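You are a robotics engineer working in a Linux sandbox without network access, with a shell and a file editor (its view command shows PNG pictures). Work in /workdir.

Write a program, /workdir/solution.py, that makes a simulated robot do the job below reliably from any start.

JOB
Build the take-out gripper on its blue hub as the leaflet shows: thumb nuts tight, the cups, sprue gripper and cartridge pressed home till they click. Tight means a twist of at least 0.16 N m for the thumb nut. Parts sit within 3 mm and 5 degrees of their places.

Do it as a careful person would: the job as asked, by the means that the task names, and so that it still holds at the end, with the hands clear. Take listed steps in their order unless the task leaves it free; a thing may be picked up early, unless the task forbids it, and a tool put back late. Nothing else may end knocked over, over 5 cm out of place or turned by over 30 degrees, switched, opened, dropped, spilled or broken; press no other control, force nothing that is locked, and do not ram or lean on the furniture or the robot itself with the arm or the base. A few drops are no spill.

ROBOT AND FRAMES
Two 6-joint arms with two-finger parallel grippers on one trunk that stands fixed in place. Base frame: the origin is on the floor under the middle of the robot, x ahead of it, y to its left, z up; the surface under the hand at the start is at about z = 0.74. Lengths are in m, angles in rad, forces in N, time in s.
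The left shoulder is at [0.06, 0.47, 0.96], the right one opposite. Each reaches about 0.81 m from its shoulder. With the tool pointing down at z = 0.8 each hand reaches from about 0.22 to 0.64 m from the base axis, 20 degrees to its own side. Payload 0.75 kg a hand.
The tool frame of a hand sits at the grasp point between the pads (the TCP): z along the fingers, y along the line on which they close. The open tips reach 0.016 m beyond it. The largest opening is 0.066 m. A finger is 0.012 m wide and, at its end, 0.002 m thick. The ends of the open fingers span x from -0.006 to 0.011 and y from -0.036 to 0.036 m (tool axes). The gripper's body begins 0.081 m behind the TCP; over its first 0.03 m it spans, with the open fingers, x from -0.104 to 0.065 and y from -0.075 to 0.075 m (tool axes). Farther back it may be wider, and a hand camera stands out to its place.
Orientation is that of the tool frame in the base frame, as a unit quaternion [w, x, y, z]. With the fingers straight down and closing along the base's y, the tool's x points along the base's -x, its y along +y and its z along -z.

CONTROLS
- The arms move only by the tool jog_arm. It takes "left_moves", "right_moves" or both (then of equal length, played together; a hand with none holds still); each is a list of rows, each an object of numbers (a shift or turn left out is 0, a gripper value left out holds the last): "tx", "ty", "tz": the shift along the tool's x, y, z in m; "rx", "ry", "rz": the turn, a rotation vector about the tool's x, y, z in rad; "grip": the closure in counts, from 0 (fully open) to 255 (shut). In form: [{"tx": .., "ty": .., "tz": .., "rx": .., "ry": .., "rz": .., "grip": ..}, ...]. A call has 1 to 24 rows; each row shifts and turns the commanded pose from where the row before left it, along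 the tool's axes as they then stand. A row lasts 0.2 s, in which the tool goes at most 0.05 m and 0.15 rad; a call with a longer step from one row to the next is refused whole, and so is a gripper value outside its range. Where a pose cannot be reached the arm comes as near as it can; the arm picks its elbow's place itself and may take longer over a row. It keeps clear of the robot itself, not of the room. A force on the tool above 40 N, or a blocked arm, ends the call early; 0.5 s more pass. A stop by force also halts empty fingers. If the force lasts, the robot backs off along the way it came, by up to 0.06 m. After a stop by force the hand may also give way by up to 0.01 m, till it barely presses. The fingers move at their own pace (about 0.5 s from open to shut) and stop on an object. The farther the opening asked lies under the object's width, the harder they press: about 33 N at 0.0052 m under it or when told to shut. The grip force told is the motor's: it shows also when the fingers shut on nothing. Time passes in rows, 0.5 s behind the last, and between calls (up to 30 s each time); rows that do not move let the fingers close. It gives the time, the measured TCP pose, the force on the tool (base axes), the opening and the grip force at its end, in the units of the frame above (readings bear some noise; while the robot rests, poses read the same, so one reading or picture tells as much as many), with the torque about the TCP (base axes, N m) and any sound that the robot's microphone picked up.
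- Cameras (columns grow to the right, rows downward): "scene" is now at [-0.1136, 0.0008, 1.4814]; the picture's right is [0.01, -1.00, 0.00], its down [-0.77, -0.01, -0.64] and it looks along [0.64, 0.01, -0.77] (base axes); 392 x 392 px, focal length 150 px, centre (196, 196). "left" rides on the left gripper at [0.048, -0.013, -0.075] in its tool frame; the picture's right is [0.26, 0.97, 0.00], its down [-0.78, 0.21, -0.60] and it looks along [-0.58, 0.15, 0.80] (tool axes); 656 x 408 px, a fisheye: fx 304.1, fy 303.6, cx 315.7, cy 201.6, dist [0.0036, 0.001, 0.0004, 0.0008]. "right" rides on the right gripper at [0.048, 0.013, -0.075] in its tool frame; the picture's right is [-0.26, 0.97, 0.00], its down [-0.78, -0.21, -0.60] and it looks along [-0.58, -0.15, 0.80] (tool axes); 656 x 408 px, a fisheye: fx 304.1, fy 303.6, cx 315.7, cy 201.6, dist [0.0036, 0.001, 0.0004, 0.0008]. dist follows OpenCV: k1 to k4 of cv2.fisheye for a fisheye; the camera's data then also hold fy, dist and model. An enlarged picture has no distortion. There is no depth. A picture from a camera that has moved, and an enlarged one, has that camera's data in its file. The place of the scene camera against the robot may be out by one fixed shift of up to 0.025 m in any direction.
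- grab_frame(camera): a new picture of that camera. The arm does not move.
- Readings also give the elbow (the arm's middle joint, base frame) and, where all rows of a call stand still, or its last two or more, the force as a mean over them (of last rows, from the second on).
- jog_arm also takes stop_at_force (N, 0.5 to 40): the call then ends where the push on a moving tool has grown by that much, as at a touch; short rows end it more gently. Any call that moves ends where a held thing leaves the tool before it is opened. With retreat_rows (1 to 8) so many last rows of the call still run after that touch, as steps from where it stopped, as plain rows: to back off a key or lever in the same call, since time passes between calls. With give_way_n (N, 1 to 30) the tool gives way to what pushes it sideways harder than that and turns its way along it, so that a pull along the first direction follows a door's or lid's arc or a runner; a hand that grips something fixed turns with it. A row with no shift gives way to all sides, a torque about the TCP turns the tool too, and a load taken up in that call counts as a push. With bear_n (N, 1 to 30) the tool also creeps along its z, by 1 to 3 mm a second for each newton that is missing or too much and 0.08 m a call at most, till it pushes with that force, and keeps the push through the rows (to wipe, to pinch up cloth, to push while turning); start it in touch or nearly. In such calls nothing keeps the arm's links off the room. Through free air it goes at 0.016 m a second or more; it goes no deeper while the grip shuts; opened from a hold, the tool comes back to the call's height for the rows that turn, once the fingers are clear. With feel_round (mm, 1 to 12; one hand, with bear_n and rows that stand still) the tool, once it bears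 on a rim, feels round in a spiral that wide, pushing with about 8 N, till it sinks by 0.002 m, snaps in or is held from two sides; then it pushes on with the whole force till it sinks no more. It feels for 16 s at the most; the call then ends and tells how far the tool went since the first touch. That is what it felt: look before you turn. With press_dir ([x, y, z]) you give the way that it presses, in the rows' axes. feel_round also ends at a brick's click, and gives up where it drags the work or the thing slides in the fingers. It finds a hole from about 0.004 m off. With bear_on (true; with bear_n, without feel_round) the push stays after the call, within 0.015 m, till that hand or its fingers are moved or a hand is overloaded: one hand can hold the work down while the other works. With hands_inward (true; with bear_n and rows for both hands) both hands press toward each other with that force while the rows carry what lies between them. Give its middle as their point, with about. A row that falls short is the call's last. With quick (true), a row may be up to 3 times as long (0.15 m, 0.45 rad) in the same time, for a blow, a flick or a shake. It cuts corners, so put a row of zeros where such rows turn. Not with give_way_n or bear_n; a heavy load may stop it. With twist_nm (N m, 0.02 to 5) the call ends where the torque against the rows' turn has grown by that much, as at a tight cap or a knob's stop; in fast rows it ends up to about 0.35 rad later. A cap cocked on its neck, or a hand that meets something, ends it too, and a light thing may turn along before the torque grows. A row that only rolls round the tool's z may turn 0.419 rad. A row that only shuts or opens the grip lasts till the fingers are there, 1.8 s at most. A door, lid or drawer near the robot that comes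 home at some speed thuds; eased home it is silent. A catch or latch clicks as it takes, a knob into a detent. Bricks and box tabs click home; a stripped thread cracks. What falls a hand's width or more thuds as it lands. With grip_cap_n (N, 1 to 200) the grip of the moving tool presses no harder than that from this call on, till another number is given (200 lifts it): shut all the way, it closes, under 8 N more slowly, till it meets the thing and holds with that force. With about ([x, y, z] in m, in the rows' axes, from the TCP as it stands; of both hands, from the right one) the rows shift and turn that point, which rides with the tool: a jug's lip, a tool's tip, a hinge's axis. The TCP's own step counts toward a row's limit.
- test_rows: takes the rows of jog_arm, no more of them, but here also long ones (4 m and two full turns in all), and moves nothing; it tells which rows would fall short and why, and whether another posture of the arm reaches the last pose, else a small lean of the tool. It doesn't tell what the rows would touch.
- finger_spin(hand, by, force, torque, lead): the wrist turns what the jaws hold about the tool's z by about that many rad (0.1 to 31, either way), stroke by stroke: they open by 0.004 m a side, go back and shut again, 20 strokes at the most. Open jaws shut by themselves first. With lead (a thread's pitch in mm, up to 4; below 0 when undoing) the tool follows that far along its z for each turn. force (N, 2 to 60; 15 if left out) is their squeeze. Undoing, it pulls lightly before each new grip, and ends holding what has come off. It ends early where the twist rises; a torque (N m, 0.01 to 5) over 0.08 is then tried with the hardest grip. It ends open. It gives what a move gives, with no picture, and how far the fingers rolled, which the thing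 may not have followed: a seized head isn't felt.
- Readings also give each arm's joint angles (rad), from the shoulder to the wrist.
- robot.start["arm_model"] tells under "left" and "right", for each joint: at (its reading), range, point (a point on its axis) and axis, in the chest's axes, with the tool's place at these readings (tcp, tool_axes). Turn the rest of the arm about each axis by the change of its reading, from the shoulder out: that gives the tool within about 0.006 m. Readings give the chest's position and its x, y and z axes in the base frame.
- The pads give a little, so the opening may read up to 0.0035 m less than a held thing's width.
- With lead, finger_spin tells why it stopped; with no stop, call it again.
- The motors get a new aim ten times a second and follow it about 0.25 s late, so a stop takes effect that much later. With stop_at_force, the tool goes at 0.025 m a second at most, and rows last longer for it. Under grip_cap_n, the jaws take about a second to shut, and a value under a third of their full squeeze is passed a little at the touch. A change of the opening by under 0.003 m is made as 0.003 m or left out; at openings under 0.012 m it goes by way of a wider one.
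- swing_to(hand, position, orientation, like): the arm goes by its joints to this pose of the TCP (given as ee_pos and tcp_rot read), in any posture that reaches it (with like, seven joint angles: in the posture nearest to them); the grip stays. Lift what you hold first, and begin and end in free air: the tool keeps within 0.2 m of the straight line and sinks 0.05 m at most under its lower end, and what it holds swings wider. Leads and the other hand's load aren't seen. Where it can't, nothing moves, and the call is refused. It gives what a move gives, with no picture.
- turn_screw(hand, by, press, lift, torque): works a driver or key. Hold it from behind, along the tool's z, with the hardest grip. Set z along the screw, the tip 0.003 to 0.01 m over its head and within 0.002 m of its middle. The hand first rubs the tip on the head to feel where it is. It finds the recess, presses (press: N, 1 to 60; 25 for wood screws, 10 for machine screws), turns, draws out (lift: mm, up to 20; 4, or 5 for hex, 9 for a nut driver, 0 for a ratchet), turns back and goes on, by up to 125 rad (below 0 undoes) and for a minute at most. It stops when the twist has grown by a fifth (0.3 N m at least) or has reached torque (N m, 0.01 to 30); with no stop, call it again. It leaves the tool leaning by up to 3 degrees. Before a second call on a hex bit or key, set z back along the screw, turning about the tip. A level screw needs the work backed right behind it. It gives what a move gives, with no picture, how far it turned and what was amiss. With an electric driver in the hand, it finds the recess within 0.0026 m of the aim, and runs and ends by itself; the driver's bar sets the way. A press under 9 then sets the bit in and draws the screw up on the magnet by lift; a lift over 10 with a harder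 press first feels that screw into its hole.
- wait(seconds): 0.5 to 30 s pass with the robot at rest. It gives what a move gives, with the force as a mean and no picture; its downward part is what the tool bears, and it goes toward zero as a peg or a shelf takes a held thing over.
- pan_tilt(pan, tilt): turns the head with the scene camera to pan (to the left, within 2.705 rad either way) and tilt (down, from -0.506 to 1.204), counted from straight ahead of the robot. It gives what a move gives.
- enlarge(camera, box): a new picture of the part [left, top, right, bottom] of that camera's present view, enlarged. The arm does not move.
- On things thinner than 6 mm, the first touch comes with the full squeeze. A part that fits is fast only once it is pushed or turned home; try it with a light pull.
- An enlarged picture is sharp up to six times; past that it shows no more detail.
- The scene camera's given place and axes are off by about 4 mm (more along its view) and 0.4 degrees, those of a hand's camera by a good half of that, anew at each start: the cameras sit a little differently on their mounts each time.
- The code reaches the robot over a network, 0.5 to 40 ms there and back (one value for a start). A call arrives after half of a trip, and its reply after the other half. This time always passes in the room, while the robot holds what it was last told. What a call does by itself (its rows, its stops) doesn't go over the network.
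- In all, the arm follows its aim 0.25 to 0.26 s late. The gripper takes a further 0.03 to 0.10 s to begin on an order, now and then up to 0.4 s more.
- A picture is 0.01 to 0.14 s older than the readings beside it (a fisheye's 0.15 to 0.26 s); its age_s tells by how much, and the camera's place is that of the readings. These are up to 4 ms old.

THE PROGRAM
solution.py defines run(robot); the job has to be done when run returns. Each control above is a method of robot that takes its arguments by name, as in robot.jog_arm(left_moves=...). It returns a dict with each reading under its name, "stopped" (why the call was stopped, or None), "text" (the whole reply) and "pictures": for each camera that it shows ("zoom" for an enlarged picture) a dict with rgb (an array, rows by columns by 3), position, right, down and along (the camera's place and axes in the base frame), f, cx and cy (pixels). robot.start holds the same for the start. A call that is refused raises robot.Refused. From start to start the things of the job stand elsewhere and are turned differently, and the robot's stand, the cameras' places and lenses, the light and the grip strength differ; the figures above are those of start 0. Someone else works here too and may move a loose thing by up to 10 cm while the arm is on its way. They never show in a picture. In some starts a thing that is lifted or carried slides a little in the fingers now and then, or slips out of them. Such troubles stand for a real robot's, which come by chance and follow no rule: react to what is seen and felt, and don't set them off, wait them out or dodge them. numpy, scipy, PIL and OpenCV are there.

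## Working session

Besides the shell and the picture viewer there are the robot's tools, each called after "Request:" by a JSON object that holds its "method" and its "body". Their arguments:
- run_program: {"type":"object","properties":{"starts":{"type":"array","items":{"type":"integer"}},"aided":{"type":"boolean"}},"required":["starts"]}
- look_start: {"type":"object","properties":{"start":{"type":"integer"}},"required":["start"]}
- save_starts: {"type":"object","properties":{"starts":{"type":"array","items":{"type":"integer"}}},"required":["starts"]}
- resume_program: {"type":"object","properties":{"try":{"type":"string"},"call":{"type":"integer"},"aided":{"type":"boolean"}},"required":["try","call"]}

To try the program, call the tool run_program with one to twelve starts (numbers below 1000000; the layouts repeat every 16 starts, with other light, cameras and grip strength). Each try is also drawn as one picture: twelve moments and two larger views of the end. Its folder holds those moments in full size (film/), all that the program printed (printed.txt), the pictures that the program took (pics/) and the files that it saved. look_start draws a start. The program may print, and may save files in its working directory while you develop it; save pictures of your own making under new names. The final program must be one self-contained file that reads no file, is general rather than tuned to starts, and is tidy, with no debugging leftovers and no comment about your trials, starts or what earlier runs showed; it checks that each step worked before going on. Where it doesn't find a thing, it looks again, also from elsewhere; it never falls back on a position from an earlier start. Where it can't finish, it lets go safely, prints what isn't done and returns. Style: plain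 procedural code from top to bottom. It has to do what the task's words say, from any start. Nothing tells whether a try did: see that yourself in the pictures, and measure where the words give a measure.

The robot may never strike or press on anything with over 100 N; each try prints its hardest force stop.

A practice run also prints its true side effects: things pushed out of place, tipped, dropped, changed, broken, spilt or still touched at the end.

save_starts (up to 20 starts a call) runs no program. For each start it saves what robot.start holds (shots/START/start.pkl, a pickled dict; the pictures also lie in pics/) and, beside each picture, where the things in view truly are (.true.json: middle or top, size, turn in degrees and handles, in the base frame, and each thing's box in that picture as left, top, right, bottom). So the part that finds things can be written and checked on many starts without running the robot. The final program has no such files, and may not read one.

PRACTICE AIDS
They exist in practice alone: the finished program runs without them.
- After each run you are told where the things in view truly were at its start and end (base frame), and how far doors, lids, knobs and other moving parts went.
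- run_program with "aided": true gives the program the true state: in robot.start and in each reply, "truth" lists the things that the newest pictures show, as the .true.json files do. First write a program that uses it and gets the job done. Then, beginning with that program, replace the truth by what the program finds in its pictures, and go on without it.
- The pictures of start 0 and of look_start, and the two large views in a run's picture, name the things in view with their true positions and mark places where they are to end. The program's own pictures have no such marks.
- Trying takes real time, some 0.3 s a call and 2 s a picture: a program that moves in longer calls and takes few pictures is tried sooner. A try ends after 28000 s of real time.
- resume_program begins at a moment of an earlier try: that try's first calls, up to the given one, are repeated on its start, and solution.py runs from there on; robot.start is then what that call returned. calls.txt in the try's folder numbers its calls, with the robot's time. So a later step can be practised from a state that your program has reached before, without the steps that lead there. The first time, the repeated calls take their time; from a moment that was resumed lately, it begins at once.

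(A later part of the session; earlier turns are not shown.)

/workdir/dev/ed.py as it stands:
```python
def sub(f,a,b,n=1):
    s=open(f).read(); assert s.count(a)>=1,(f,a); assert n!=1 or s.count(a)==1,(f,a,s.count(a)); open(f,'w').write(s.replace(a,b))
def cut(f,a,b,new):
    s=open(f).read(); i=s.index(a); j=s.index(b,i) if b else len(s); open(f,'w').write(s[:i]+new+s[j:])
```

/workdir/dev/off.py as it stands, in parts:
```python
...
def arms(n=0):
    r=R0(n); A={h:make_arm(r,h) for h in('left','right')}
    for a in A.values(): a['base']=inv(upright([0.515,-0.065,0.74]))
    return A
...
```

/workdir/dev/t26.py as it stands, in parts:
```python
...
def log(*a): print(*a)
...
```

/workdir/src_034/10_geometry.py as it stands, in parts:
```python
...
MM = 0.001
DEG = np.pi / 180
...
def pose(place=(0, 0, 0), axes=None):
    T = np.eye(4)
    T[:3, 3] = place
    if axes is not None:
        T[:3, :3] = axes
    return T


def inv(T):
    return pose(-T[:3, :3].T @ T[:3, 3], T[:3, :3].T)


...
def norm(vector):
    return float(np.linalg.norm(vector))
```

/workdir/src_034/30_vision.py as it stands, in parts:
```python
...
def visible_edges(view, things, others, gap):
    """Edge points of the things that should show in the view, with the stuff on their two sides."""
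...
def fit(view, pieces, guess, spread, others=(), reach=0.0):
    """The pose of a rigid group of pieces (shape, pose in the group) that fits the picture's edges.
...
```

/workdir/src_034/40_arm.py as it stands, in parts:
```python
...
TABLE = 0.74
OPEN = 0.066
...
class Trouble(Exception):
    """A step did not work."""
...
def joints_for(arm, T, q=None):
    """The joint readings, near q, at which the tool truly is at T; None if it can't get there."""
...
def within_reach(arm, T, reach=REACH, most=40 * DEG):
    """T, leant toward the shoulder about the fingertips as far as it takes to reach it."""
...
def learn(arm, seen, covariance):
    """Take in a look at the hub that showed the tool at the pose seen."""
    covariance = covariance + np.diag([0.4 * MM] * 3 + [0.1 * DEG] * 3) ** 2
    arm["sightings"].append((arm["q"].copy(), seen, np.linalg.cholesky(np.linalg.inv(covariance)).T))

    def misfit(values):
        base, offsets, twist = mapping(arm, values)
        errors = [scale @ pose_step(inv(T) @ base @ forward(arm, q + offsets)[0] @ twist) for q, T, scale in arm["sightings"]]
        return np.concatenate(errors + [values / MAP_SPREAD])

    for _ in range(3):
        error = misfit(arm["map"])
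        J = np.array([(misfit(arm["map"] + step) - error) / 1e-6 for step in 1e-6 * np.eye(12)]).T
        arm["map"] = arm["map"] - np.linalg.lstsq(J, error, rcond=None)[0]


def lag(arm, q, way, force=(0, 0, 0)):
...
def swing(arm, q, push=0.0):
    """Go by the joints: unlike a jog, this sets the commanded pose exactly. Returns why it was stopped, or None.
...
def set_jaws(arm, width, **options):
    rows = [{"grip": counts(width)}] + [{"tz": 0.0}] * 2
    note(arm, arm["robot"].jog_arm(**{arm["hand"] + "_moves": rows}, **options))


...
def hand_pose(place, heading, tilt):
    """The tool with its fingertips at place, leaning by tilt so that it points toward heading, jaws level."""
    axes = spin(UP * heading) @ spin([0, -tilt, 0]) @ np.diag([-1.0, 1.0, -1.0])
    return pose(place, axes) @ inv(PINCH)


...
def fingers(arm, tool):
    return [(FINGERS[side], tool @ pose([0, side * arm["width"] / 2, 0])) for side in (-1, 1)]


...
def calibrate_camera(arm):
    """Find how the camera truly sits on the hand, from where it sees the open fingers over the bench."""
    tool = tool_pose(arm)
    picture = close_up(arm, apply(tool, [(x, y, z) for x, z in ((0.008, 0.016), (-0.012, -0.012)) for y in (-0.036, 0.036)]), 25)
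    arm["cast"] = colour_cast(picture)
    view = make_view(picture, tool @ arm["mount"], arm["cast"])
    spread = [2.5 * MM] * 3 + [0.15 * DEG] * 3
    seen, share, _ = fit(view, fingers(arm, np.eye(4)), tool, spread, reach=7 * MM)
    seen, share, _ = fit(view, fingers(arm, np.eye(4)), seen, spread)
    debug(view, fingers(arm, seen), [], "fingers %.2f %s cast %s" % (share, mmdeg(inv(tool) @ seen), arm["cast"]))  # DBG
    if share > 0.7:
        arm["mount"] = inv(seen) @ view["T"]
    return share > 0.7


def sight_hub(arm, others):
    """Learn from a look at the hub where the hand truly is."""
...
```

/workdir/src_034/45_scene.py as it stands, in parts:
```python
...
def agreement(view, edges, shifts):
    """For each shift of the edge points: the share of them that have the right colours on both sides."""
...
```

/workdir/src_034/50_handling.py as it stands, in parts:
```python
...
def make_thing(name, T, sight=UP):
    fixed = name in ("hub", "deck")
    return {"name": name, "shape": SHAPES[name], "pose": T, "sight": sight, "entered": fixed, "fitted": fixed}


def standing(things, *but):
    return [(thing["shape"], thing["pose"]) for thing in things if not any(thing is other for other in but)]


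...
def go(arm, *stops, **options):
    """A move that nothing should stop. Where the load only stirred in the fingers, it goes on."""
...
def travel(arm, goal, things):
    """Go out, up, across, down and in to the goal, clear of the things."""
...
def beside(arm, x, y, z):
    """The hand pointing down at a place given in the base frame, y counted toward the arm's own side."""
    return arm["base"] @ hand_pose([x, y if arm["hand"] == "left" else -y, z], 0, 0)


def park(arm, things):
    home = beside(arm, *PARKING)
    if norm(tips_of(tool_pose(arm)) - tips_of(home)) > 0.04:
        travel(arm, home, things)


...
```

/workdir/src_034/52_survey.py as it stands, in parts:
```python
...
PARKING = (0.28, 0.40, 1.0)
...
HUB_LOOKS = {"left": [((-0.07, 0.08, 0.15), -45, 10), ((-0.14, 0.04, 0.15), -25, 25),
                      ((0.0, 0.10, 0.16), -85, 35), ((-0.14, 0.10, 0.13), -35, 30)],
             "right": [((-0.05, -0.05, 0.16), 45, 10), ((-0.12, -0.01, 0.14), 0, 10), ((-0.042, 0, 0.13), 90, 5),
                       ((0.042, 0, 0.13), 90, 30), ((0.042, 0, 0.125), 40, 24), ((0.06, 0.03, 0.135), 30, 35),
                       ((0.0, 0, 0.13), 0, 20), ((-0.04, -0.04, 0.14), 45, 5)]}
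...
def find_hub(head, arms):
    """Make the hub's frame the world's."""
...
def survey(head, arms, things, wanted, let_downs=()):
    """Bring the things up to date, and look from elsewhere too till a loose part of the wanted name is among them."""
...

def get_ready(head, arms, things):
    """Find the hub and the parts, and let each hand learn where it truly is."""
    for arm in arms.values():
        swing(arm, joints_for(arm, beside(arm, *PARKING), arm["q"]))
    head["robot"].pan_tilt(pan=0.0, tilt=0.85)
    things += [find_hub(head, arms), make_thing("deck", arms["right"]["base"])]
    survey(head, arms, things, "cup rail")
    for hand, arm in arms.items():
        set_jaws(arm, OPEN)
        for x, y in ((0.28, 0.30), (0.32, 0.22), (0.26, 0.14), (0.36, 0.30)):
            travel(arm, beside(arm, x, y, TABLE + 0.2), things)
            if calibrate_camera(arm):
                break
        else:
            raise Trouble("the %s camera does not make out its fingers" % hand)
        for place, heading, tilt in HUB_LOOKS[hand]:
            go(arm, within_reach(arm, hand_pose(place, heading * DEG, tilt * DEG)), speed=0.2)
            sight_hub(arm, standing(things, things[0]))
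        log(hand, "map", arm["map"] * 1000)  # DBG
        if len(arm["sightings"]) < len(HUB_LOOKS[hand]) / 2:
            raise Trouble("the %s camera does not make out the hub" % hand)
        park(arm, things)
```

```bash
cd /workdir && cat > /tmp/e.py <<'EOF'
exec(open('/workdir/dev/ed.py').read())
import glob
A=glob.glob('/workdir/src/40_*')[0]; S=glob.glob('/workdir/src/52_*')[0]
def rep(f,a,b):
    t=open(f).read(); assert t.count(a)==1,(f,a,t.count(a)); open(f,'w').write(t.replace(a,b))
rep(A,'''    spread = [2.5 * MM] * 3 + [0.15 * DEG] * 3
    seen, share, _ = fit(view, fingers(arm, np.eye(4)), tool, spread, reach=7 * MM)
    seen, share, _ = fit(view, fingers(arm, np.eye(4)), seen, spread)
''','''    pieces, spread, fits = fingers(arm, np.eye(4)), [2.5 * MM] * 3 + [0.15 * DEG] * 3, []
    for shift in itertools.product((-3, 0, 3), (-2, 2), (-4, 0, 4)):
        seen = fit(view, pieces, tool @ pose(np.array(shift) * MM), spread, reach=7 * MM)[0]
        seen, share, _ = fit(view, pieces, seen, spread)
        colours = agreement(view, visible_edges(view, fingers(arm, seen), [], 3), np.zeros((1, 3)))[0]
        fits.append((min(share, colours), seen))
    share, seen = max(fits, key=lambda found: found[0])
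''')
rep(A,'''    if share > 0.7:
        arm["mount"] = inv(seen) @ view["T"]
    return share > 0.7
''','''    if share > 0.75:
        arm["mount"] = inv(seen) @ view["T"]
    return share > 0.75
''')
rep(A,'''        arm["map"] = arm["map"] - np.linalg.lstsq(J, error, rcond=None)[0]
''','''        arm["map"] = arm["map"] - np.linalg.lstsq(J, error, rcond=None)[0]
    arm["discord"] = np.linalg.norm(misfit(arm["map"])[:-12].reshape(-1, 6), axis=1).max()     # in standard deviations
''')
t=open(S).read(); i=t.index('def get_ready')
t=t[:i]+'''def calibrate(arm, things):
    """Let a hand learn how its camera sits and where it truly is; its looks at the hub have to agree with each other."""
    looks = HUB_LOOKS[arm["hand"]]
    set_jaws(arm, OPEN)
    for x, y in ((0.28, 0.30), (0.32, 0.22), (0.26, 0.14), (0.36, 0.30)):
        travel(arm, beside(arm, x, y, TABLE + 0.2), things)
        arm["sightings"] = []
        for place, heading, tilt in looks if calibrate_camera(arm) else []:
            go(arm, within_reach(arm, hand_pose(place, heading * DEG, tilt * DEG)), speed=0.2)
            sight_hub(arm, standing(things, things[0]))
        log(arm["hand"], "map", arm["map"] * 1000, arm.get("discord"))  # DBG
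        if len(arm["sightings"]) >= len(looks) / 2 and arm["discord"] < 5:
            return park(arm, things)
    raise Trouble("the %s camera does not make out its fingers and the hub" % arm["hand"])


def get_ready(head, arms, things):
    """Find the hub and the parts, and let each hand learn where it truly is."""
    for arm in arms.values():
        swing(arm, joints_for(arm, beside(arm, *PARKING), arm["q"]))
    head["robot"].pan_tilt(pan=0.0, tilt=0.85)
    things += [find_hub(head, arms), make_thing("deck", arms["right"]["base"])]
    survey(head, arms, things, "cup rail")
    for arm in arms.values():
        calibrate(arm, things)
'''
open(S,'w').write(t)
EOF
python3 /tmp/e.py && cat dev/mk.sh && cat src/10_geometry* src/20_shapes*
```

```text
#!/bin/bash
# dev build with logging; optional extra file appended
cd /workdir; cat $(ls src/[1-5]*.py) dev/rec.py $1 > solution.py; python3 -c "import solution"
import itertools

import cv2
import numpy as np
from scipy.spatial import ConvexHull
from scipy.spatial.transform import Rotation

MM = 0.001
DEG = np.pi / 180
UP = np.array([0.0, 0.0, 1.0])


# ---------------------------------------------------------------- poses (4 x 4 matrices)

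def pose(place=(0, 0, 0), axes=None):
    T = np.eye(4)
    T[:3, 3] = place
    if axes is not None:
        T[:3, :3] = axes
    return T


def inv(T):
    return pose(-T[:3, :3].T @ T[:3, 3], T[:3, :3].T)


def apply(T, points):
    return np.asarray(points, float) @ T[:3, :3].T + T[:3, 3]


def spin(vector):
    return cv2.Rodrigues(np.asarray(vector, float))[0]


def spin_vector(axes):
    return Rotation.from_matrix(axes).as_rotvec()


def step_pose(step):
    return pose(step[:3], spin(step[3:6]))


def pose_step(T):
    return np.r_[T[:3, 3], spin_vector(T[:3, :3])]


def upright(place, yaw=0.0):
    return pose(place, spin(UP * yaw))


def shifted(T, shift):
    return pose(T[:3, 3] + shift, T[:3, :3])


def yaw_of(T):
    return np.arctan2(T[1, 0], T[0, 0])


def lean_of(T):
    return np.arccos(np.clip(T[2, 2], -1, 1))


def wrap(angle, period=2 * np.pi):
    return (angle + period / 2) % period - period / 2


def norm(vector):
    return float(np.linalg.norm(vector))


# ---------------------------------------------------------------- shapes: lists of convex solids, given in mm

GROUND, BLUE, ALU, BLACK, BRASS, RED, GREEN, YELLOW, WOOD, NAVY, SLATE, SOOT, PAPER, VAGUE = range(14)
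COLOURS = np.array([
    [0.08, -0.15, -0.1], [-0.45, 0.55, -0.7], [0.0, 0.02, 0.0], [0.0, 0.02, -1.3], [0.3, -1.1, -0.5],
    [0.9, -0.35, -0.5], [-0.85, -0.45, -0.8], [0.2, -1.4, -0.2], [0.26, -0.42, -0.1], [-0.45, 0.6, -1.7],
    [0.0, 0.1, -0.9], [0.0, 0.0, -2.3], [0.0, 0.0, 0.45], [0.0, 0.0, 0.0]], np.float32)
COLOUR_SPREAD = np.array([0.2, 0.25, 0.6], np.float32)
CONTRAST = np.linalg.norm((COLOURS[:, None] - COLOURS) / COLOUR_SPREAD, axis=2)
CONTRAST[VAGUE] = CONTRAST[:, VAGUE] = 0


def solid(stuff, corners, sharp=True, cone=None):
    """The convex hull of the corners. Solids that are not sharp only hide what lies behind them."""
    corners = np.asarray(corners, float) * MM
    hull = ConvexHull(corners)
    lines = []
    if cone is None:
        for face, neighbours in enumerate(hull.neighbors):
            for k, other in enumerate(neighbours):
                if other > face and hull.equations[face, :3] @ hull.equations[other, :3] < 0.99:
                    lines.append(corners[np.delete(hull.simplices[face], k)])
    low, high = corners.min(0), corners.max(0)
    middle = (low + high) / 2
    return {"stuff": stuff, "sharp": sharp, "cone": cone, "lines": lines, "corners": corners, "middle": middle,
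            "low": low, "high": high, "faces": corners[hull.simplices],
            "planes": np.unique(np.round(hull.equations, 7), axis=0),
            "radius": np.linalg.norm(corners - middle, axis=1).max()}


def box(stuff, xs, ys, zs, sharp=True):
    return [solid(stuff, [(x, y, z) for x in xs for y in ys for z in zs], sharp)]


def lathe(stuff, profile, x=0.0, y=0.0, sharp=True):
    """A turned body from its (radius, height) profile."""
    angles = np.arange(24) * np.pi / 12
    solids = []
    for (r0, z0), (r1, z1) in zip(profile, profile[1:]):
        if z1 > z0:
            corners = [(x + r * np.cos(a), y + r * np.sin(a), z) for r, z in ((r0, z0), (r1, z1)) for a in angles]
            solids.append(solid(stuff, corners, sharp, tuple(MM * np.array([x, y, r0, z0, r1, z1]))))
    return solids



def cloud(shape, spacing):
    """Points all over a shape's surface."""
    points = []
    for a, b, c in np.concatenate([solid["faces"] for solid in shape]):
        n = int(max(norm(a - b), norm(b - c), norm(c - a)) / spacing) + 1
        points += [(i * a + j * b + (n - i - j) * c) / n for i in range(n + 1) for j in range(n + 1 - i)]
    points = np.array(points)
    points = points[np.unique(np.round(points / spacing), axis=0, return_index=True)[1]]
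    return np.concatenate([points] + [solid["corners"] for solid in shape if not solid["cone"]])


def clearance(points, things, enough=0.02):
    """How far the points stay from the things, a list of (shape, pose); below zero if inside one."""
    least = enough
    for shape, T in things:
        local = apply(inv(T), points)
        low, high = local.min(0), local.max(0)
        for solid in shape:
            if np.all((solid["low"] < high + least) & (solid["high"] > low - least)):
                near = local[np.all((local > solid["low"] - enough) & (local < solid["high"] + enough), 1)]
                if len(near):
                    least = min(least, (near @ solid["planes"][:, :3].T + solid["planes"][:, 3]).max(1).min())
    return least
```

```bash
cd /workdir && dev/mk.sh && cp -r src src_035
```

```text
(no output)
```

Request:
{"method": "run_program", "body": {"starts": [75,84,85,86,87,88,89,90,91,92,93,94], "aided": true}}

```text
start 75: the program ran to its end; ended at 1728 s after 1313 calls; force stops 0; side effects: none; picture: runs/035_start75/film.png
truly, at the start (base frame, m): cup rail middle [0.51, 0.091, 0.771], turned -84.0 degrees; cup rail middle [0.616, 0.019, 0.771], turned -90.0 degrees; thumb nut middle [0.338, 0.078, 0.747], turned -66.0 degrees; suction cup middle [0.47, -0.197, 0.763], turned -85.0 degrees; suction cup middle [0.476, -0.261, 0.763], turned -85.0 degrees; thumb nut middle [0.45, 0.098, 0.747], turned -123.0 degrees; suction cup middle [0.539, -0.255, 0.763], turned -85.0 degrees; sprue gripper middle [0.341, -0.208, 0.78], turned -88.0 degrees; vacuum cartridge middle [0.343, -0.276, 0.771], turned -88.0 degrees; parts block middle [0.342, -0.242, 0.749], turned -88.0 degrees; peg board middle [0.504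, -0.226, 0.748], turned -85.0 degrees
truly, at the end (base frame, m): cup rail middle [0.557, -0.065, 0.837], turned -90.0 degrees; cup rail middle [0.473, -0.064, 0.837], turned -90.0 degrees; thumb nut middle [0.557, -0.065, 0.833], turned -98.0 degrees; suction cup middle [0.473, -0.021, 0.876], turned -74.0 degrees; suction cup middle [0.473, -0.108, 0.876], turned -76.0 degrees; thumb nut middle [0.473, -0.065, 0.833], turned -172.0 degrees; suction cup middle [0.557, -0.109, 0.876], turned -86.0 degrees; suction cup middle [0.557, -0.022, 0.876], turned -26.0 degrees; sprue gripper middle [0.515, -0.065, 0.828], turned -90.0 degrees; vacuum cartridge middle [0.607, -0.065, 0.819], turned -18.0 degrees; parts block middle [0.342, -0.243, 0.749], turned -88.0 degrees; scrap tray middle [0.525, 0.44, 0.755], turned -90.0 degrees; filter block middle [0.485, 0.565, 0.749], turned -90.0 degrees; peg board middle [0.502, -0.228, 0.748], turned -85.0 degrees
[1313] The take-out gripper is built.

start 84: the program ran to its end; ended at 1816 s after 1387 calls; force stops 0; side effects: none; picture: runs/035_start84/film.png
truly, at the start (base frame, m): cup rail middle [0.504, 0.17, 0.771], turned -85.0 degrees; cup rail middle [0.65, 0.05, 0.771], turned -81.0 degrees; thumb nut middle [0.581, 0.197, 0.747], turned -119.0 degrees; suction cup middle [0.498, -0.277, 0.763], turned -63.0 degrees; suction cup middle [0.527, -0.334, 0.763], turned -63.0 degrees; thumb nut middle [0.441, 0.133, 0.747], turned -128.0 degrees; suction cup middle [0.555, -0.248, 0.763], turned -63.0 degrees; suction cup middle [0.584, -0.305, 0.763], turned -63.0 degrees; sprue gripper middle [0.378, -0.165, 0.78], turned -106.0 degrees; vacuum cartridge middle [0.359, -0.231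, 0.771], turned -106.0 degrees; parts block middle [0.368, -0.198, 0.749], turned -106.0 degrees; peg board middle [0.541, -0.291, 0.748], turned -63.0 degrees; scrap tray middle [0.525, 0.44, 0.755], turned -90.0 degrees
truly, at the end (base frame, m): cup rail middle [0.557, -0.064, 0.837], turned -90.0 degrees; cup rail middle [0.473, -0.065, 0.837], turned -90.0 degrees; thumb nut middle [0.473, -0.065, 0.833], turned -166.0 degrees; suction cup middle [0.557, -0.108, 0.876], turned -51.0 degrees; suction cup middle [0.473, -0.109, 0.876], turned -39.0 degrees; thumb nut middle [0.557, -0.065, 0.833], turned -168.0 degrees; suction cup middle [0.473, -0.022, 0.876], turned -30.0 degrees; suction cup middle [0.557, -0.021, 0.876], turned -3.0 degrees; sprue gripper middle [0.515, -0.065, 0.828], turned -90.0 degrees; vacuum cartridge middle [0.607, -0.065, 0.819], turned -40.0 degrees; parts block middle [0.367, -0.2, 0.749], turned -106.0 degrees; filter middle [0.485, 0.565, 0.771], turned -90.0 degrees; scrap tray middle [0.525, 0.44, 0.755], turned -90.0 degrees; filter block middle [0.485, 0.565, 0.749], turned -90.0 degrees; peg board middle [0.538, -0.29, 0.748], turned -63.0 degrees; clogged filter middle [0.615, 0.565, 0.765], turned -90.0 degrees
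[261] Trying again: the right hand was stopped: stopped in row 6 (right hand): the held thing left the tool; the commanded pose is now the measured one.
[1387] The take-out gripper is built.

start 85: the program ran to its end; ended at 1766 s after 1284 calls; force stops 0; side effects: none; picture: runs/035_start85/film.png
truly, at the start (base frame, m): cup rail middle [0.522, 0.172, 0.771], turned -102.0 degrees; cup rail middle [0.612, 0.065, 0.771], turned -78.0 degrees; thumb nut middle [0.374, 0.056, 0.747], turned -102.0 degrees; suction cup middle [0.51, -0.218, 0.763], turned -113.0 degrees; suction cup middle [0.485, -0.277, 0.763], turned -113.0 degrees; thumb nut middle [0.476, 0.037, 0.747], turned -105.0 degrees; suction cup middle [0.569, -0.243, 0.763], turned -113.0 degrees; suction cup middle [0.544, -0.302, 0.763], turned -113.0 degrees; sprue gripper middle [0.344, -0.224, 0.78], turned -72.0 degrees; vacuum cartridge middle [0.365, -0.288, 0.771], turned -72.0 degrees; parts block middle [0.355, -0.256, 0.749], turned -72.0 degrees; peg board middle [0.527, -0.26, 0.748], turned -113.0 degrees
truly, at the end (base frame, m): cup rail middle [0.557, -0.065, 0.837], turned -90.0 degrees; cup rail middle [0.473, -0.065, 0.837], turned -90.0 degrees; thumb nut middle [0.557, -0.065, 0.833], turned -108.0 degrees; suction cup middle [0.473, -0.022, 0.876], turned -103.0 degrees; suction cup middle [0.557, -0.109, 0.876], turned -103.0 degrees; thumb nut middle [0.473, -0.065, 0.833], turned -130.0 degrees; suction cup middle [0.557, -0.022, 0.876], turned -63.0 degrees; suction cup middle [0.473, -0.109, 0.876], turned -93.0 degrees; sprue gripper middle [0.515, -0.065, 0.828], turned -90.0 degrees; vacuum cartridge middle [0.607, -0.065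, 0.819], turned 8.0 degrees; parts block middle [0.354, -0.257, 0.749], turned -72.0 degrees; filter middle [0.485, 0.565, 0.771], turned -90.0 degrees; scrap tray middle [0.525, 0.44, 0.755], turned -90.0 degrees; filter block middle [0.485, 0.565, 0.749], turned -90.0 degrees; peg board middle [0.525, -0.259, 0.748], turned -113.0 degrees; clogged filter middle [0.615, 0.565, 0.765], turned -90.0 degrees
[648] Trying again: the thumb nut is not where it was.
[682] Trying again: the left hand was stopped: stopped in row 8 (left hand): the held thing left the tool; the commanded pose is now the measured one.
[1284] The take-out gripper is built.

start 86: the program ran to its end; ended at 1763 s after 1256 calls; force stops 0; side effects: none; picture: runs/035_start86/film.png
truly, at the start (base frame, m): cup rail middle [0.503, 0.13, 0.771], turned -92.0 degrees; cup rail middle [0.668, 0.082, 0.771], turned -118.0 degrees; thumb nut middle [0.344, 0.132, 0.747], turned -102.0 degrees; suction cup middle [0.547, -0.226, 0.763], turned -90.0 degrees; suction cup middle [0.547, -0.29, 0.763], turned -90.0 degrees; thumb nut middle [0.443, 0.088, 0.747], turned -80.0 degrees; suction cup middle [0.611, -0.225, 0.763], turned -90.0 degrees; suction cup middle [0.611, -0.289, 0.763], turned -90.0 degrees; sprue gripper middle [0.346, -0.192, 0.78], turned -107.0 degrees; vacuum cartridge middle [0.326, -0.257, 0.771], turned -107.0 degrees; parts block middle [0.336, -0.224, 0.749], turned -107.0 degrees; peg board middle [0.579, -0.257, 0.748], turned -90.0 degrees
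truly, at the end (base frame, m): cup rail middle [0.557, -0.065, 0.837], turned -90.0 degrees; cup rail middle [0.473, -0.064, 0.837], turned -90.0 degrees; thumb nut middle [0.557, -0.065, 0.833], turned -120.0 degrees; suction cup middle [0.473, -0.108, 0.876], turned -80.0 degrees; suction cup middle [0.473, -0.021, 0.876], turned -60.0 degrees; thumb nut middle [0.473, -0.065, 0.833], turned -117.0 degrees; suction cup middle [0.557, -0.021, 0.876], turned -87.0 degrees; sprue gripper middle [0.515, -0.065, 0.828], turned -90.0 degrees; vacuum cartridge middle [0.607, -0.065, 0.819], turned -172.0 degrees; parts block middle [0.335, -0.225, 0.749], turned -107.0 degrees; filter middle [0.485, 0.565, 0.771], turned -90.0 degrees; scrap tray middle [0.525, 0.44, 0.755], turned -90.0 degrees; filter block middle [0.485, 0.565, 0.749], turned -90.0 degrees; peg board middle [0.578, -0.26, 0.748], turned -89.0 degrees
[1256] The take-out gripper is built.

start 87: the program ran to its end; ended at 2223 s after 1784 calls; force stops 0; side effects: none; picture: runs/035_start87/film.png
truly, at the start (base frame, m): cup rail middle [0.537, 0.129, 0.771], turned -105.0 degrees; cup rail middle [0.657, 0.116, 0.771], turned -101.0 degrees; thumb nut middle [0.412, 0.097, 0.747], turned -62.0 degrees; suction cup middle [0.504, -0.291, 0.763], turned -70.0 degrees; suction cup middle [0.526, -0.352, 0.763], turned -70.0 degrees; thumb nut middle [0.546, 0.032, 0.747], turned -102.0 degrees; suction cup middle [0.586, -0.33, 0.763], turned -70.0 degrees; sprue gripper middle [0.402, -0.226, 0.78], turned -107.0 degrees; vacuum cartridge middle [0.383, -0.291, 0.771], turned -107.0 degrees; peg board middle [0.545, -0.311, 0.748], turned -70.0 degrees; parts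 block middle [0.392, -0.258, 0.749], turned -107.0 degrees
truly, at the end (base frame, m): cup rail middle [0.557, -0.066, 0.837], turned -89.0 degrees; cup rail middle [0.473, -0.064, 0.837], turned -90.0 degrees; thumb nut middle [0.557, -0.065, 0.833], turned -48.0 degrees; suction cup middle [0.473, -0.108, 0.876], turned -51.0 degrees; suction cup middle [0.557, -0.109, 0.876], turned -51.0 degrees; thumb nut middle [0.473, -0.065, 0.833], turned 141.0 degrees; suction cup middle [0.557, -0.022, 0.876], turned -81.0 degrees; suction cup middle [0.473, -0.021, 0.876], turned -41.0 degrees; sprue gripper middle [0.515, -0.065, 0.828], turned -90.0 degrees; vacuum cartridge middle [0.607, -0.065, 0.819], turned -169.0 degrees; parts block middle [0.391, -0.259, 0.749], turned -107.0 degrees; filter middle [0.485, 0.565, 0.771], turned -90.0 degrees; scrap tray middle [0.525, 0.44, 0.755], turned -90.0 degrees; filter block middle [0.485, 0.565, 0.749], turned -90.0 degrees; peg board middle [0.542, -0.313, 0.748], turned -71.0 degrees; clogged filter middle [0.615, 0.565, 0.765], turned -90.0 degrees
[985] Trying again: the left hand was stopped: stopped in row 16 (left hand): the held thing left the tool; the commanded pose is now the measured one.
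[1784] The take-out gripper is built.

start 88: the program ran to its end; ended at 1896 s after 1446 calls; force stops 0; side effects: none; picture: runs/035_start88/film.png
truly, at the start (base frame, m): cup rail middle [0.538, 0.093, 0.771], turned -84.0 degrees; cup rail middle [0.637, 0.049, 0.771], turned -63.0 degrees; thumb nut middle [0.508, 0.22, 0.747], turned -116.0 degrees; suction cup middle [0.486, -0.291, 0.763], turned -92.0 degrees; suction cup middle [0.484, -0.355, 0.763], turned -92.0 degrees; thumb nut middle [0.415, 0.098, 0.747], turned -71.0 degrees; suction cup middle [0.55, -0.293, 0.763], turned -92.0 degrees; suction cup middle [0.548, -0.357, 0.763], turned -92.0 degrees; sprue gripper middle [0.391, -0.166, 0.78], turned -80.0 degrees; vacuum cartridge middle [0.404, -0.233, 0.771], turned -80.0 degrees; parts block middle [0.397, -0.2, 0.749], turned -80.0 degrees; peg board middle [0.517, -0.324, 0.748], turned -92.0 degrees; gripper leaflet middle [0.798, -0.113, 0.873], turned -91.0 degrees
truly, at the end (base frame, m): cup rail middle [0.557, -0.065, 0.837], turned -89.0 degrees; cup rail middle [0.473, -0.065, 0.837], turned -90.0 degrees; thumb nut middle [0.473, -0.065, 0.833], turned -154.0 degrees; suction cup middle [0.473, -0.022, 0.876], turned -72.0 degrees; suction cup middle [0.473, -0.109, 0.876], turned -61.0 degrees; thumb nut middle [0.557, -0.065, 0.833], turned -141.0 degrees; suction cup middle [0.557, -0.022, 0.876], turned -39.0 degrees; sprue gripper middle [0.515, -0.065, 0.828], turned -90.0 degrees; vacuum cartridge middle [0.607, -0.065, 0.819], turned -10.0 degrees; parts block middle [0.397, -0.2, 0.749], turned -78.0 degrees; filter middle [0.485, 0.565, 0.771], turned -90.0 degrees; peg board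 middle [0.515, -0.325, 0.748], turned -91.0 degrees; scrap tray middle [0.525, 0.44, 0.755], turned -90.0 degrees; filter block middle [0.485, 0.565, 0.749], turned -90.0 degrees; clogged filter middle [0.615, 0.565, 0.765], turned -90.0 degrees
[1446] The take-out gripper is built.

start 89: the program ran to its end; ended at 1907 s after 1405 calls; force stops 0; side effects: none; picture: runs/035_start89/film.png
truly, at the start (base frame, m): cup rail middle [0.532, 0.111, 0.771], turned -111.0 degrees; cup rail middle [0.617, 0.146, 0.771], turned -102.0 degrees; thumb nut middle [0.392, 0.114, 0.747], turned -57.0 degrees; suction cup middle [0.54, -0.211, 0.763], turned -122.0 degrees; suction cup middle [0.506, -0.265, 0.763], turned -122.0 degrees; thumb nut middle [0.466, 0.13, 0.747], turned -57.0 degrees; suction cup middle [0.594, -0.244, 0.763], turned -122.0 degrees; suction cup middle [0.56, -0.299, 0.763], turned -122.0 degrees; sprue gripper middle [0.38, -0.183, 0.78], turned -118.0 degrees; vacuum cartridge middle [0.348, -0.243, 0.771], turned -118.0 degrees; parts block middle [0.364, -0.213, 0.749], turned -118.0 degrees; peg board middle [0.55, -0.255, 0.748], turned -122.0 degrees
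truly, at the end (base frame, m): cup rail middle [0.557, -0.065, 0.837], turned -89.0 degrees; cup rail middle [0.473, -0.066, 0.837], turned -90.0 degrees; thumb nut middle [0.557, -0.065, 0.833], turned -123.0 degrees; suction cup middle [0.473, -0.109, 0.876], turned -110.0 degrees; suction cup middle [0.473, -0.022, 0.876], turned -93.0 degrees; thumb nut middle [0.473, -0.065, 0.833], turned -108.0 degrees; suction cup middle [0.557, -0.021, 0.876], turned -131.0 degrees; sprue gripper middle [0.515, -0.065, 0.828], turned -90.0 degrees; vacuum cartridge middle [0.607, -0.065, 0.819], turned -38.0 degrees; parts block middle [0.363, -0.215, 0.749], turned -118.0 degrees; filter middle [0.485, 0.565, 0.771], turned -90.0 degrees; scrap tray middle [0.525, 0.44, 0.755], turned -90.0 degrees; filter block middle [0.485, 0.565, 0.749], turned -90.0 degrees; peg board middle [0.55, -0.257, 0.748], turned -122.0 degrees; clogged filter middle [0.615, 0.565, 0.765], turned -90.0 degrees
[1405] The take-out gripper is built.

start 90: the program ran to its end; ended at 1696 s after 1263 calls; force stops 0; side effects: none; picture: runs/035_start90/film.png
truly, at the start (base frame, m): cup rail middle [0.519, 0.17, 0.771], turned -104.0 degrees; cup rail middle [0.638, 0.063, 0.771], turned -117.0 degrees; thumb nut middle [0.391, 0.087, 0.747], turned -90.0 degrees; suction cup middle [0.506, -0.303, 0.763], turned -53.0 degrees; suction cup middle [0.544, -0.355, 0.763], turned -53.0 degrees; thumb nut middle [0.495, 0.058, 0.747], turned -125.0 degrees; suction cup middle [0.557, -0.265, 0.763], turned -53.0 degrees; suction cup middle [0.595, -0.316, 0.763], turned -53.0 degrees; sprue gripper middle [0.344, -0.195, 0.78], turned -61.0 degrees; vacuum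 cartridge middle [0.377, -0.255, 0.771], turned -61.0 degrees; parts block middle [0.36, -0.225, 0.749], turned -61.0 degrees; peg board middle [0.55, -0.31, 0.748], turned -53.0 degrees
truly, at the end (base frame, m): cup rail middle [0.557, -0.065, 0.837], turned -90.0 degrees; cup rail middle [0.473, -0.066, 0.837], turned -90.0 degrees; thumb nut middle [0.557, -0.065, 0.833], turned -99.0 degrees; suction cup middle [0.473, -0.109, 0.876], turned -22.0 degrees; thumb nut middle [0.473, -0.065, 0.833], turned -161.0 degrees; suction cup middle [0.473, -0.022, 0.876], turned -29.0 degrees; suction cup middle [0.557, -0.022, 0.876], turned -62.0 degrees; sprue gripper middle [0.515, -0.065, 0.828], turned -90.0 degrees; vacuum cartridge middle [0.607, -0.065, 0.819], turned -110.0 degrees; parts block middle [0.36, -0.225, 0.749], turned -61.0 degrees; scrap tray middle [0.525, 0.44, 0.755], turned -90.0 degrees; filter block middle [0.485, 0.565, 0.749], turned -90.0 degrees; peg board middle [0.549, -0.313, 0.748], turned -53.0 degrees; clogged filter middle [0.615, 0.565, 0.765], turned -90.0 degrees
[1263] The take-out gripper is built.

start 91: the program ran to its end; ended at 1911 s after 1469 calls; force stops 0; side effects: none; picture: runs/035_start91/film.png
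truly, at the start (base frame, m): cup rail middle [0.51, 0.091, 0.771], turned -84.0 degrees; cup rail middle [0.616, 0.019, 0.771], turned -90.0 degrees; thumb nut middle [0.338, 0.078, 0.747], turned -66.0 degrees; suction cup middle [0.47, -0.197, 0.763], turned -85.0 degrees; suction cup middle [0.476, -0.261, 0.763], turned -85.0 degrees; thumb nut middle [0.45, 0.098, 0.747], turned -123.0 degrees; suction cup middle [0.533, -0.191, 0.763], turned -85.0 degrees; suction cup middle [0.539, -0.255, 0.763], turned -85.0 degrees; sprue gripper middle [0.341, -0.208, 0.78], turned -88.0 degrees; vacuum cartridge middle [0.343, -0.276, 0.771], turned -88.0 degrees; parts block middle [0.342, -0.242, 0.749], turned -88.0 degrees; peg board middle [0.504, -0.226, 0.748], turned -85.0 degrees
truly, at the end (base frame, m): cup rail middle [0.557, -0.065, 0.837], turned -90.0 degrees; cup rail middle [0.473, -0.066, 0.837], turned -90.0 degrees; thumb nut middle [0.557, -0.065, 0.833], turned -76.0 degrees; suction cup middle [0.473, -0.022, 0.876], turned -75.0 degrees; suction cup middle [0.473, -0.109, 0.876], turned -74.0 degrees; thumb nut middle [0.473, -0.065, 0.833], turned -171.0 degrees; suction cup middle [0.557, -0.109, 0.876], turned -84.0 degrees; suction cup middle [0.557, -0.022, 0.876], turned -25.0 degrees; sprue gripper middle [0.515, -0.065, 0.828], turned -89.0 degrees; vacuum cartridge middle [0.607, -0.065, 0.819], turned -17.0 degrees; parts block middle [0.341, -0.245, 0.749], turned -89.0 degrees; filter middle [0.485, 0.565, 0.771], turned -90.0 degrees; scrap tray middle [0.525, 0.44, 0.755], turned -90.0 degrees; filter block middle [0.485, 0.565, 0.749], turned -90.0 degrees; peg board middle [0.504, -0.227, 0.748], turned -83.0 degrees;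 clogged filter middle [0.615, 0.565, 0.765], turned -90.0 degrees
[161] Trying again: the right hand was stopped: stopped in row 6 (right hand): the held thing left the tool; the commanded pose is now the measured one.
[197] Trying again: the right hand was stopped: stopped in row 3 (right hand): the held thing left the tool; the commanded pose is now the measured one.
[1469] The take-out gripper is built.

start 92: the program ran to its end; ended at 1770 s after 1350 calls; force stops 0; side effects: none; picture: runs/035_start92/film.png
truly, at the start (base frame, m): cup rail middle [0.537, 0.135, 0.771], turned -96.0 degrees; cup rail middle [0.616, 0.133, 0.771], turned -92.0 degrees; thumb nut middle [0.48, 0.184, 0.747], turned -74.0 degrees; suction cup middle [0.543, -0.195, 0.763], turned -104.0 degrees; suction cup middle [0.527, -0.257, 0.763], turned -104.0 degrees; thumb nut middle [0.38, 0.04, 0.747], turned -58.0 degrees; suction cup middle [0.605, -0.211, 0.763], turned -104.0 degrees; suction cup middle [0.589, -0.273, 0.763], turned -104.0 degrees; sprue gripper middle [0.359, -0.115, 0.78], turned -81.0 degrees; vacuum cartridge middle [0.369, -0.182, 0.771], turned -81.0 degrees; parts block middle [0.364, -0.149, 0.749], turned -81.0 degrees; peg board middle [0.566, -0.234, 0.748], turned -104.0 degrees
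truly, at the end (base frame, m): cup rail middle [0.557, -0.065, 0.837], turned -90.0 degrees; cup rail middle [0.473, -0.065, 0.837], turned -90.0 degrees; thumb nut middle [0.473, -0.065, 0.833], turned -123.0 degrees; suction cup middle [0.473, -0.021, 0.876], turned -85.0 degrees; suction cup middle [0.473, -0.108, 0.876], turned -84.0 degrees; thumb nut middle [0.557, -0.065, 0.833], turned -88.0 degrees; suction cup middle [0.557, -0.022, 0.876], turned -64.0 degrees; suction cup middle [0.557, -0.109, 0.876], turned -94.0 degrees; sprue gripper middle [0.515, -0.065, 0.828], turned -90.0 degrees; vacuum cartridge middle [0.607, -0.065, 0.819], turned -31.0 degrees; scrap tray middle [0.525, 0.44, 0.755], turned -90.0 degrees; filter block middle [0.485, 0.565, 0.749], turned -90.0 degrees; parts block middle [0.363, -0.151, 0.749], turned -81.0 degrees; peg board middle [0.566, -0.233, 0.748], turned -106.0 degrees; clogged filter middle [0.615, 0.565, 0.765], turned -90.0 degrees
[161] Trying again: the right hand was stopped: stopped in row 7 (right hand): the held thing left the tool; the commanded pose is now the measured one.
[1213] Trying again: the right hand was stopped: stopped in row 4 (right hand): the held thing left the tool; the commanded pose is now the measured one.
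[1350] The take-out gripper is built.

start 93: the program ran to its end; ended at 1754 s after 1306 calls; force stops 0; side effects: none; picture: runs/035_start93/film.png
truly, at the start (base frame, m): cup rail middle [0.533, 0.111, 0.771], turned -87.0 degrees; cup rail middle [0.588, 0.175, 0.771], turned -98.0 degrees; thumb nut middle [0.413, 0.111, 0.747], turned -58.0 degrees; suction cup middle [0.535, -0.262, 0.763], turned -110.0 degrees; suction cup middle [0.513, -0.322, 0.763], turned -110.0 degrees; thumb nut middle [0.366, -0.009, 0.747], turned -105.0 degrees; suction cup middle [0.595, -0.284, 0.763], turned -110.0 degrees; suction cup middle [0.573, -0.345, 0.763], turned -110.0 degrees; sprue gripper middle [0.395, -0.227, 0.78], turned -120.0 degrees; vacuum cartridge middle [0.362, -0.286, 0.771], turned -120.0 degrees; parts block middle [0.378, -0.256, 0.749], turned -120.0 degrees; peg board middle [0.554, -0.303, 0.748], turned -110.0 degrees
truly, at the end (base frame, m): cup rail middle [0.557, -0.065, 0.837], turned -90.0 degrees; cup rail middle [0.473, -0.065, 0.837], turned -90.0 degrees; thumb nut middle [0.473, -0.065, 0.833], turned -99.0 degrees; suction cup middle [0.473, -0.021, 0.876], turned -80.0 degrees; suction cup middle [0.557, -0.108, 0.876], turned -92.0 degrees; thumb nut middle [0.557, -0.065, 0.833], turned -113.0 degrees; suction cup middle [0.557, -0.021, 0.876], turned -61.0 degrees; suction cup middle [0.473, -0.108, 0.876], turned -82.0 degrees; sprue gripper middle [0.515, -0.065, 0.828], turned -90.0 degrees; vacuum cartridge middle [0.607, -0.065, 0.819], turned -172.0 degrees; parts block middle [0.377, -0.257, 0.749], turned -119.0 degrees; scrap tray middle [0.525, 0.44, 0.755], turned -90.0 degrees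; filter block middle [0.485, 0.565, 0.749], turned -90.0 degrees; peg board middle [0.551, -0.307, 0.748], turned -111.0 degrees; clogged filter middle [0.615, 0.565, 0.765], turned -90.0 degrees
[1306] The take-out gripper is built.

start 94: the program ran to its end; ended at 1740 s after 1329 calls; force stops 0; side effects: none; picture: runs/035_start94/film.png
truly, at the start (base frame, m): cup rail middle [0.498, 0.12, 0.771], turned -90.0 degrees; cup rail middle [0.587, 0.087, 0.771], turned -95.0 degrees; thumb nut middle [0.559, 0.194, 0.747], turned -65.0 degrees; suction cup middle [0.515, -0.299, 0.763], turned -73.0 degrees; suction cup middle [0.534, -0.36, 0.763], turned -73.0 degrees; thumb nut middle [0.342, -0.007, 0.747], turned -112.0 degrees; suction cup middle [0.577, -0.28, 0.763], turned -73.0 degrees; suction cup middle [0.595, -0.342, 0.763], turned -73.0 degrees; sprue gripper middle [0.432, -0.208, 0.78], turned -101.0 degrees; vacuum cartridge middle [0.419, -0.275, 0.771], turned -101.0 degrees; parts block middle [0.425, -0.241, 0.749], turned -101.0 degrees; peg board middle [0.555, -0.32, 0.748], turned -73.0 degrees; gripper leaflet middle [0.757, 0.052, 0.873], turned -93.0 degrees
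truly, at the end (base frame, m): cup rail middle [0.557, -0.065, 0.837], turned -90.0 degrees; cup rail middle [0.473, -0.066, 0.837], turned -90.0 degrees; thumb nut middle [0.473, -0.065, 0.833], turned -129.0 degrees; suction cup middle [0.473, -0.109, 0.876], turned -53.0 degrees; suction cup middle [0.557, -0.109, 0.876], turned -54.0 degrees; thumb nut middle [0.557, -0.065, 0.833], turned -156.0 degrees; suction cup middle [0.557, -0.022, 0.876], turned -83.0 degrees; suction cup middle [0.473, -0.022, 0.876], turned -43.0 degrees; sprue gripper middle [0.515, -0.065, 0.828], turned -90.0 degrees; vacuum cartridge middle [0.607, -0.065, 0.819], turned -151.0 degrees; parts block middle [0.424, -0.242, 0.749], turned -102.0 degrees; filter middle [0.485, 0.565, 0.771], turned -90.0 degrees; scrap tray middle [0.525, 0.44, 0.755], turned -90.0 degrees; filter block middle [0.485, 0.565, 0.749], turned -90.0 degrees; peg board middle [0.555, -0.32, 0.748], turned -73.0 degrees; clogged filter middle [0.615, 0.565, 0.765], turned -90.0 degrees
[882] Trying again: the fingers missed the thumb nut on its stud.
[1329] The take-out gripper is built.
```

```bash
cd /workdir; for s in 75 84 85 86 87 88 89 90 91 92 93 94; do echo "== $s: $(grep -c '  stroke ' runs/035_start$s/dbg.txt) strokes; $(grep CHECKPOINT runs/035_start$s/dbg.txt | awk '{printf "%s ", $3}') $(grep '^END' runs/035_start$s/dbg.txt) snaps $(grep -c 'heard.*snap' runs/035_start$s/dbg.txt) other: $(grep heard runs/035_start$s/dbg.txt | grep -v snap | tr -s ' ' | tr '\n' ';')"; grep "tried" runs/035_start$s/dbg.txt | awk '{k=$2" "$3; n++; if ($NF=="True") {printf "%s:%d ", $3, n; n=0}} END {print ""}'; done
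```

```text
== 75: 72 strokes; 85 175 270 633 917 1002 1063 1124 1189 1247  END 1313 real 1844 cpu 137 snaps 6 other: 
rail:1 rail:1 nut:1 nut:1 cup:3 cup:1 cup:1 cup:1 gripper:1 cartridge:1 
== 84: 68 strokes; 89 182 325 691 995 1057 1120 1181 1245 1308  END 1387 real 1901 cpu 156 snaps 6 other: 
rail:1 rail:1 nut:1 nut:2 cup:1 cup:1 cup:1 cup:1 gripper:2 cartridge:2 
== 85: 71 strokes; 89 186 285 625 938 997 1055 1108 1167 1220  END 1284 real 1866 cpu 154 snaps 6 other: 
rail:1 rail:1 nut:1 nut:1 cup:1 cup:1 cup:1 cup:1 gripper:1 cartridge:1 
== 86: 67 strokes; 85 174 269 596 885 955 1012 1072 1133 1190  END 1256 real 1852 cpu 136 snaps 6 other: 
rail:1 rail:1 nut:1 nut:1 cup:2 cup:1 cup:1 cup:1 gripper:1 cartridge:1 
== 87: 118 strokes; 89 185 284 951 1396 1457 1516 1594 1656 1714  END 1784 real 2217 cpu 188 snaps 6 other:  [983] heard thud;
rail:1 rail:1 nut:4 nut:1 cup:1 cup:1 cup:2 cup:1 gripper:1 cartridge:1 
== 88: 93 strokes; 89 184 289 765 1046 1128 1195 1260 1322 1381  END 1446 real 1979 cpu 137 snaps 6 other: 
rail:1 rail:1 nut:1 nut:1 cup:3 cup:1 cup:1 cup:1 gripper:1 cartridge:1 
== 89: 94 strokes; 85 182 281 757 1045 1101 1163 1225 1282 1339  END 1405 real 1933 cpu 127 snaps 6 other: 
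rail:1 rail:1 nut:1 nut:1 cup:1 cup:1 cup:1 cup:1 gripper:1 cartridge:1 
== 90: 70 strokes; 85 176 271 621 903 963 1021 1079 1138 1198  END 1263 real 1820 cpu 139 snaps 6 other: 
rail:1 rail:1 nut:1 nut:1 cup:1 cup:1 cup:1 cup:1 gripper:1 cartridge:1 
== 91: 85 strokes; 89 263 372 793 1087 1146 1210 1287 1347 1406  END 1469 real 1971 cpu 161 snaps 6 other: 
rail:1 rail:1 nut:1 nut:1 cup:1 cup:1 cup:2 cup:1 gripper:1 cartridge:1 
== 92: 62 strokes; 89 224 321 623 910 991 1056 1116 1183 1285  END 1350 real 1823 cpu 147 snaps 6 other: 
rail:1 rail:1 nut:1 nut:1 cup:2 cup:1 cup:1 cup:1 gripper:2 cartridge:1 
== 93: 72 strokes; 89 184 287 647 933 994 1054 1117 1183 1241  END 1306 real 1886 cpu 129 snaps 6 other: 
rail:1 rail:1 nut:1 nut:1 cup:1 cup:1 cup:1 cup:1 gripper:1 cartridge:1 
== 94: 70 strokes; 89 189 287 607 963 1026 1088 1146 1207 1263  END 1329 real 1783 cpu 134 snaps 6 other: 
rail:1 rail:1 nut:1 nut:1 cup:1 cup:1 cup:1 cup:1 gripper:1 cartridge:1 
```

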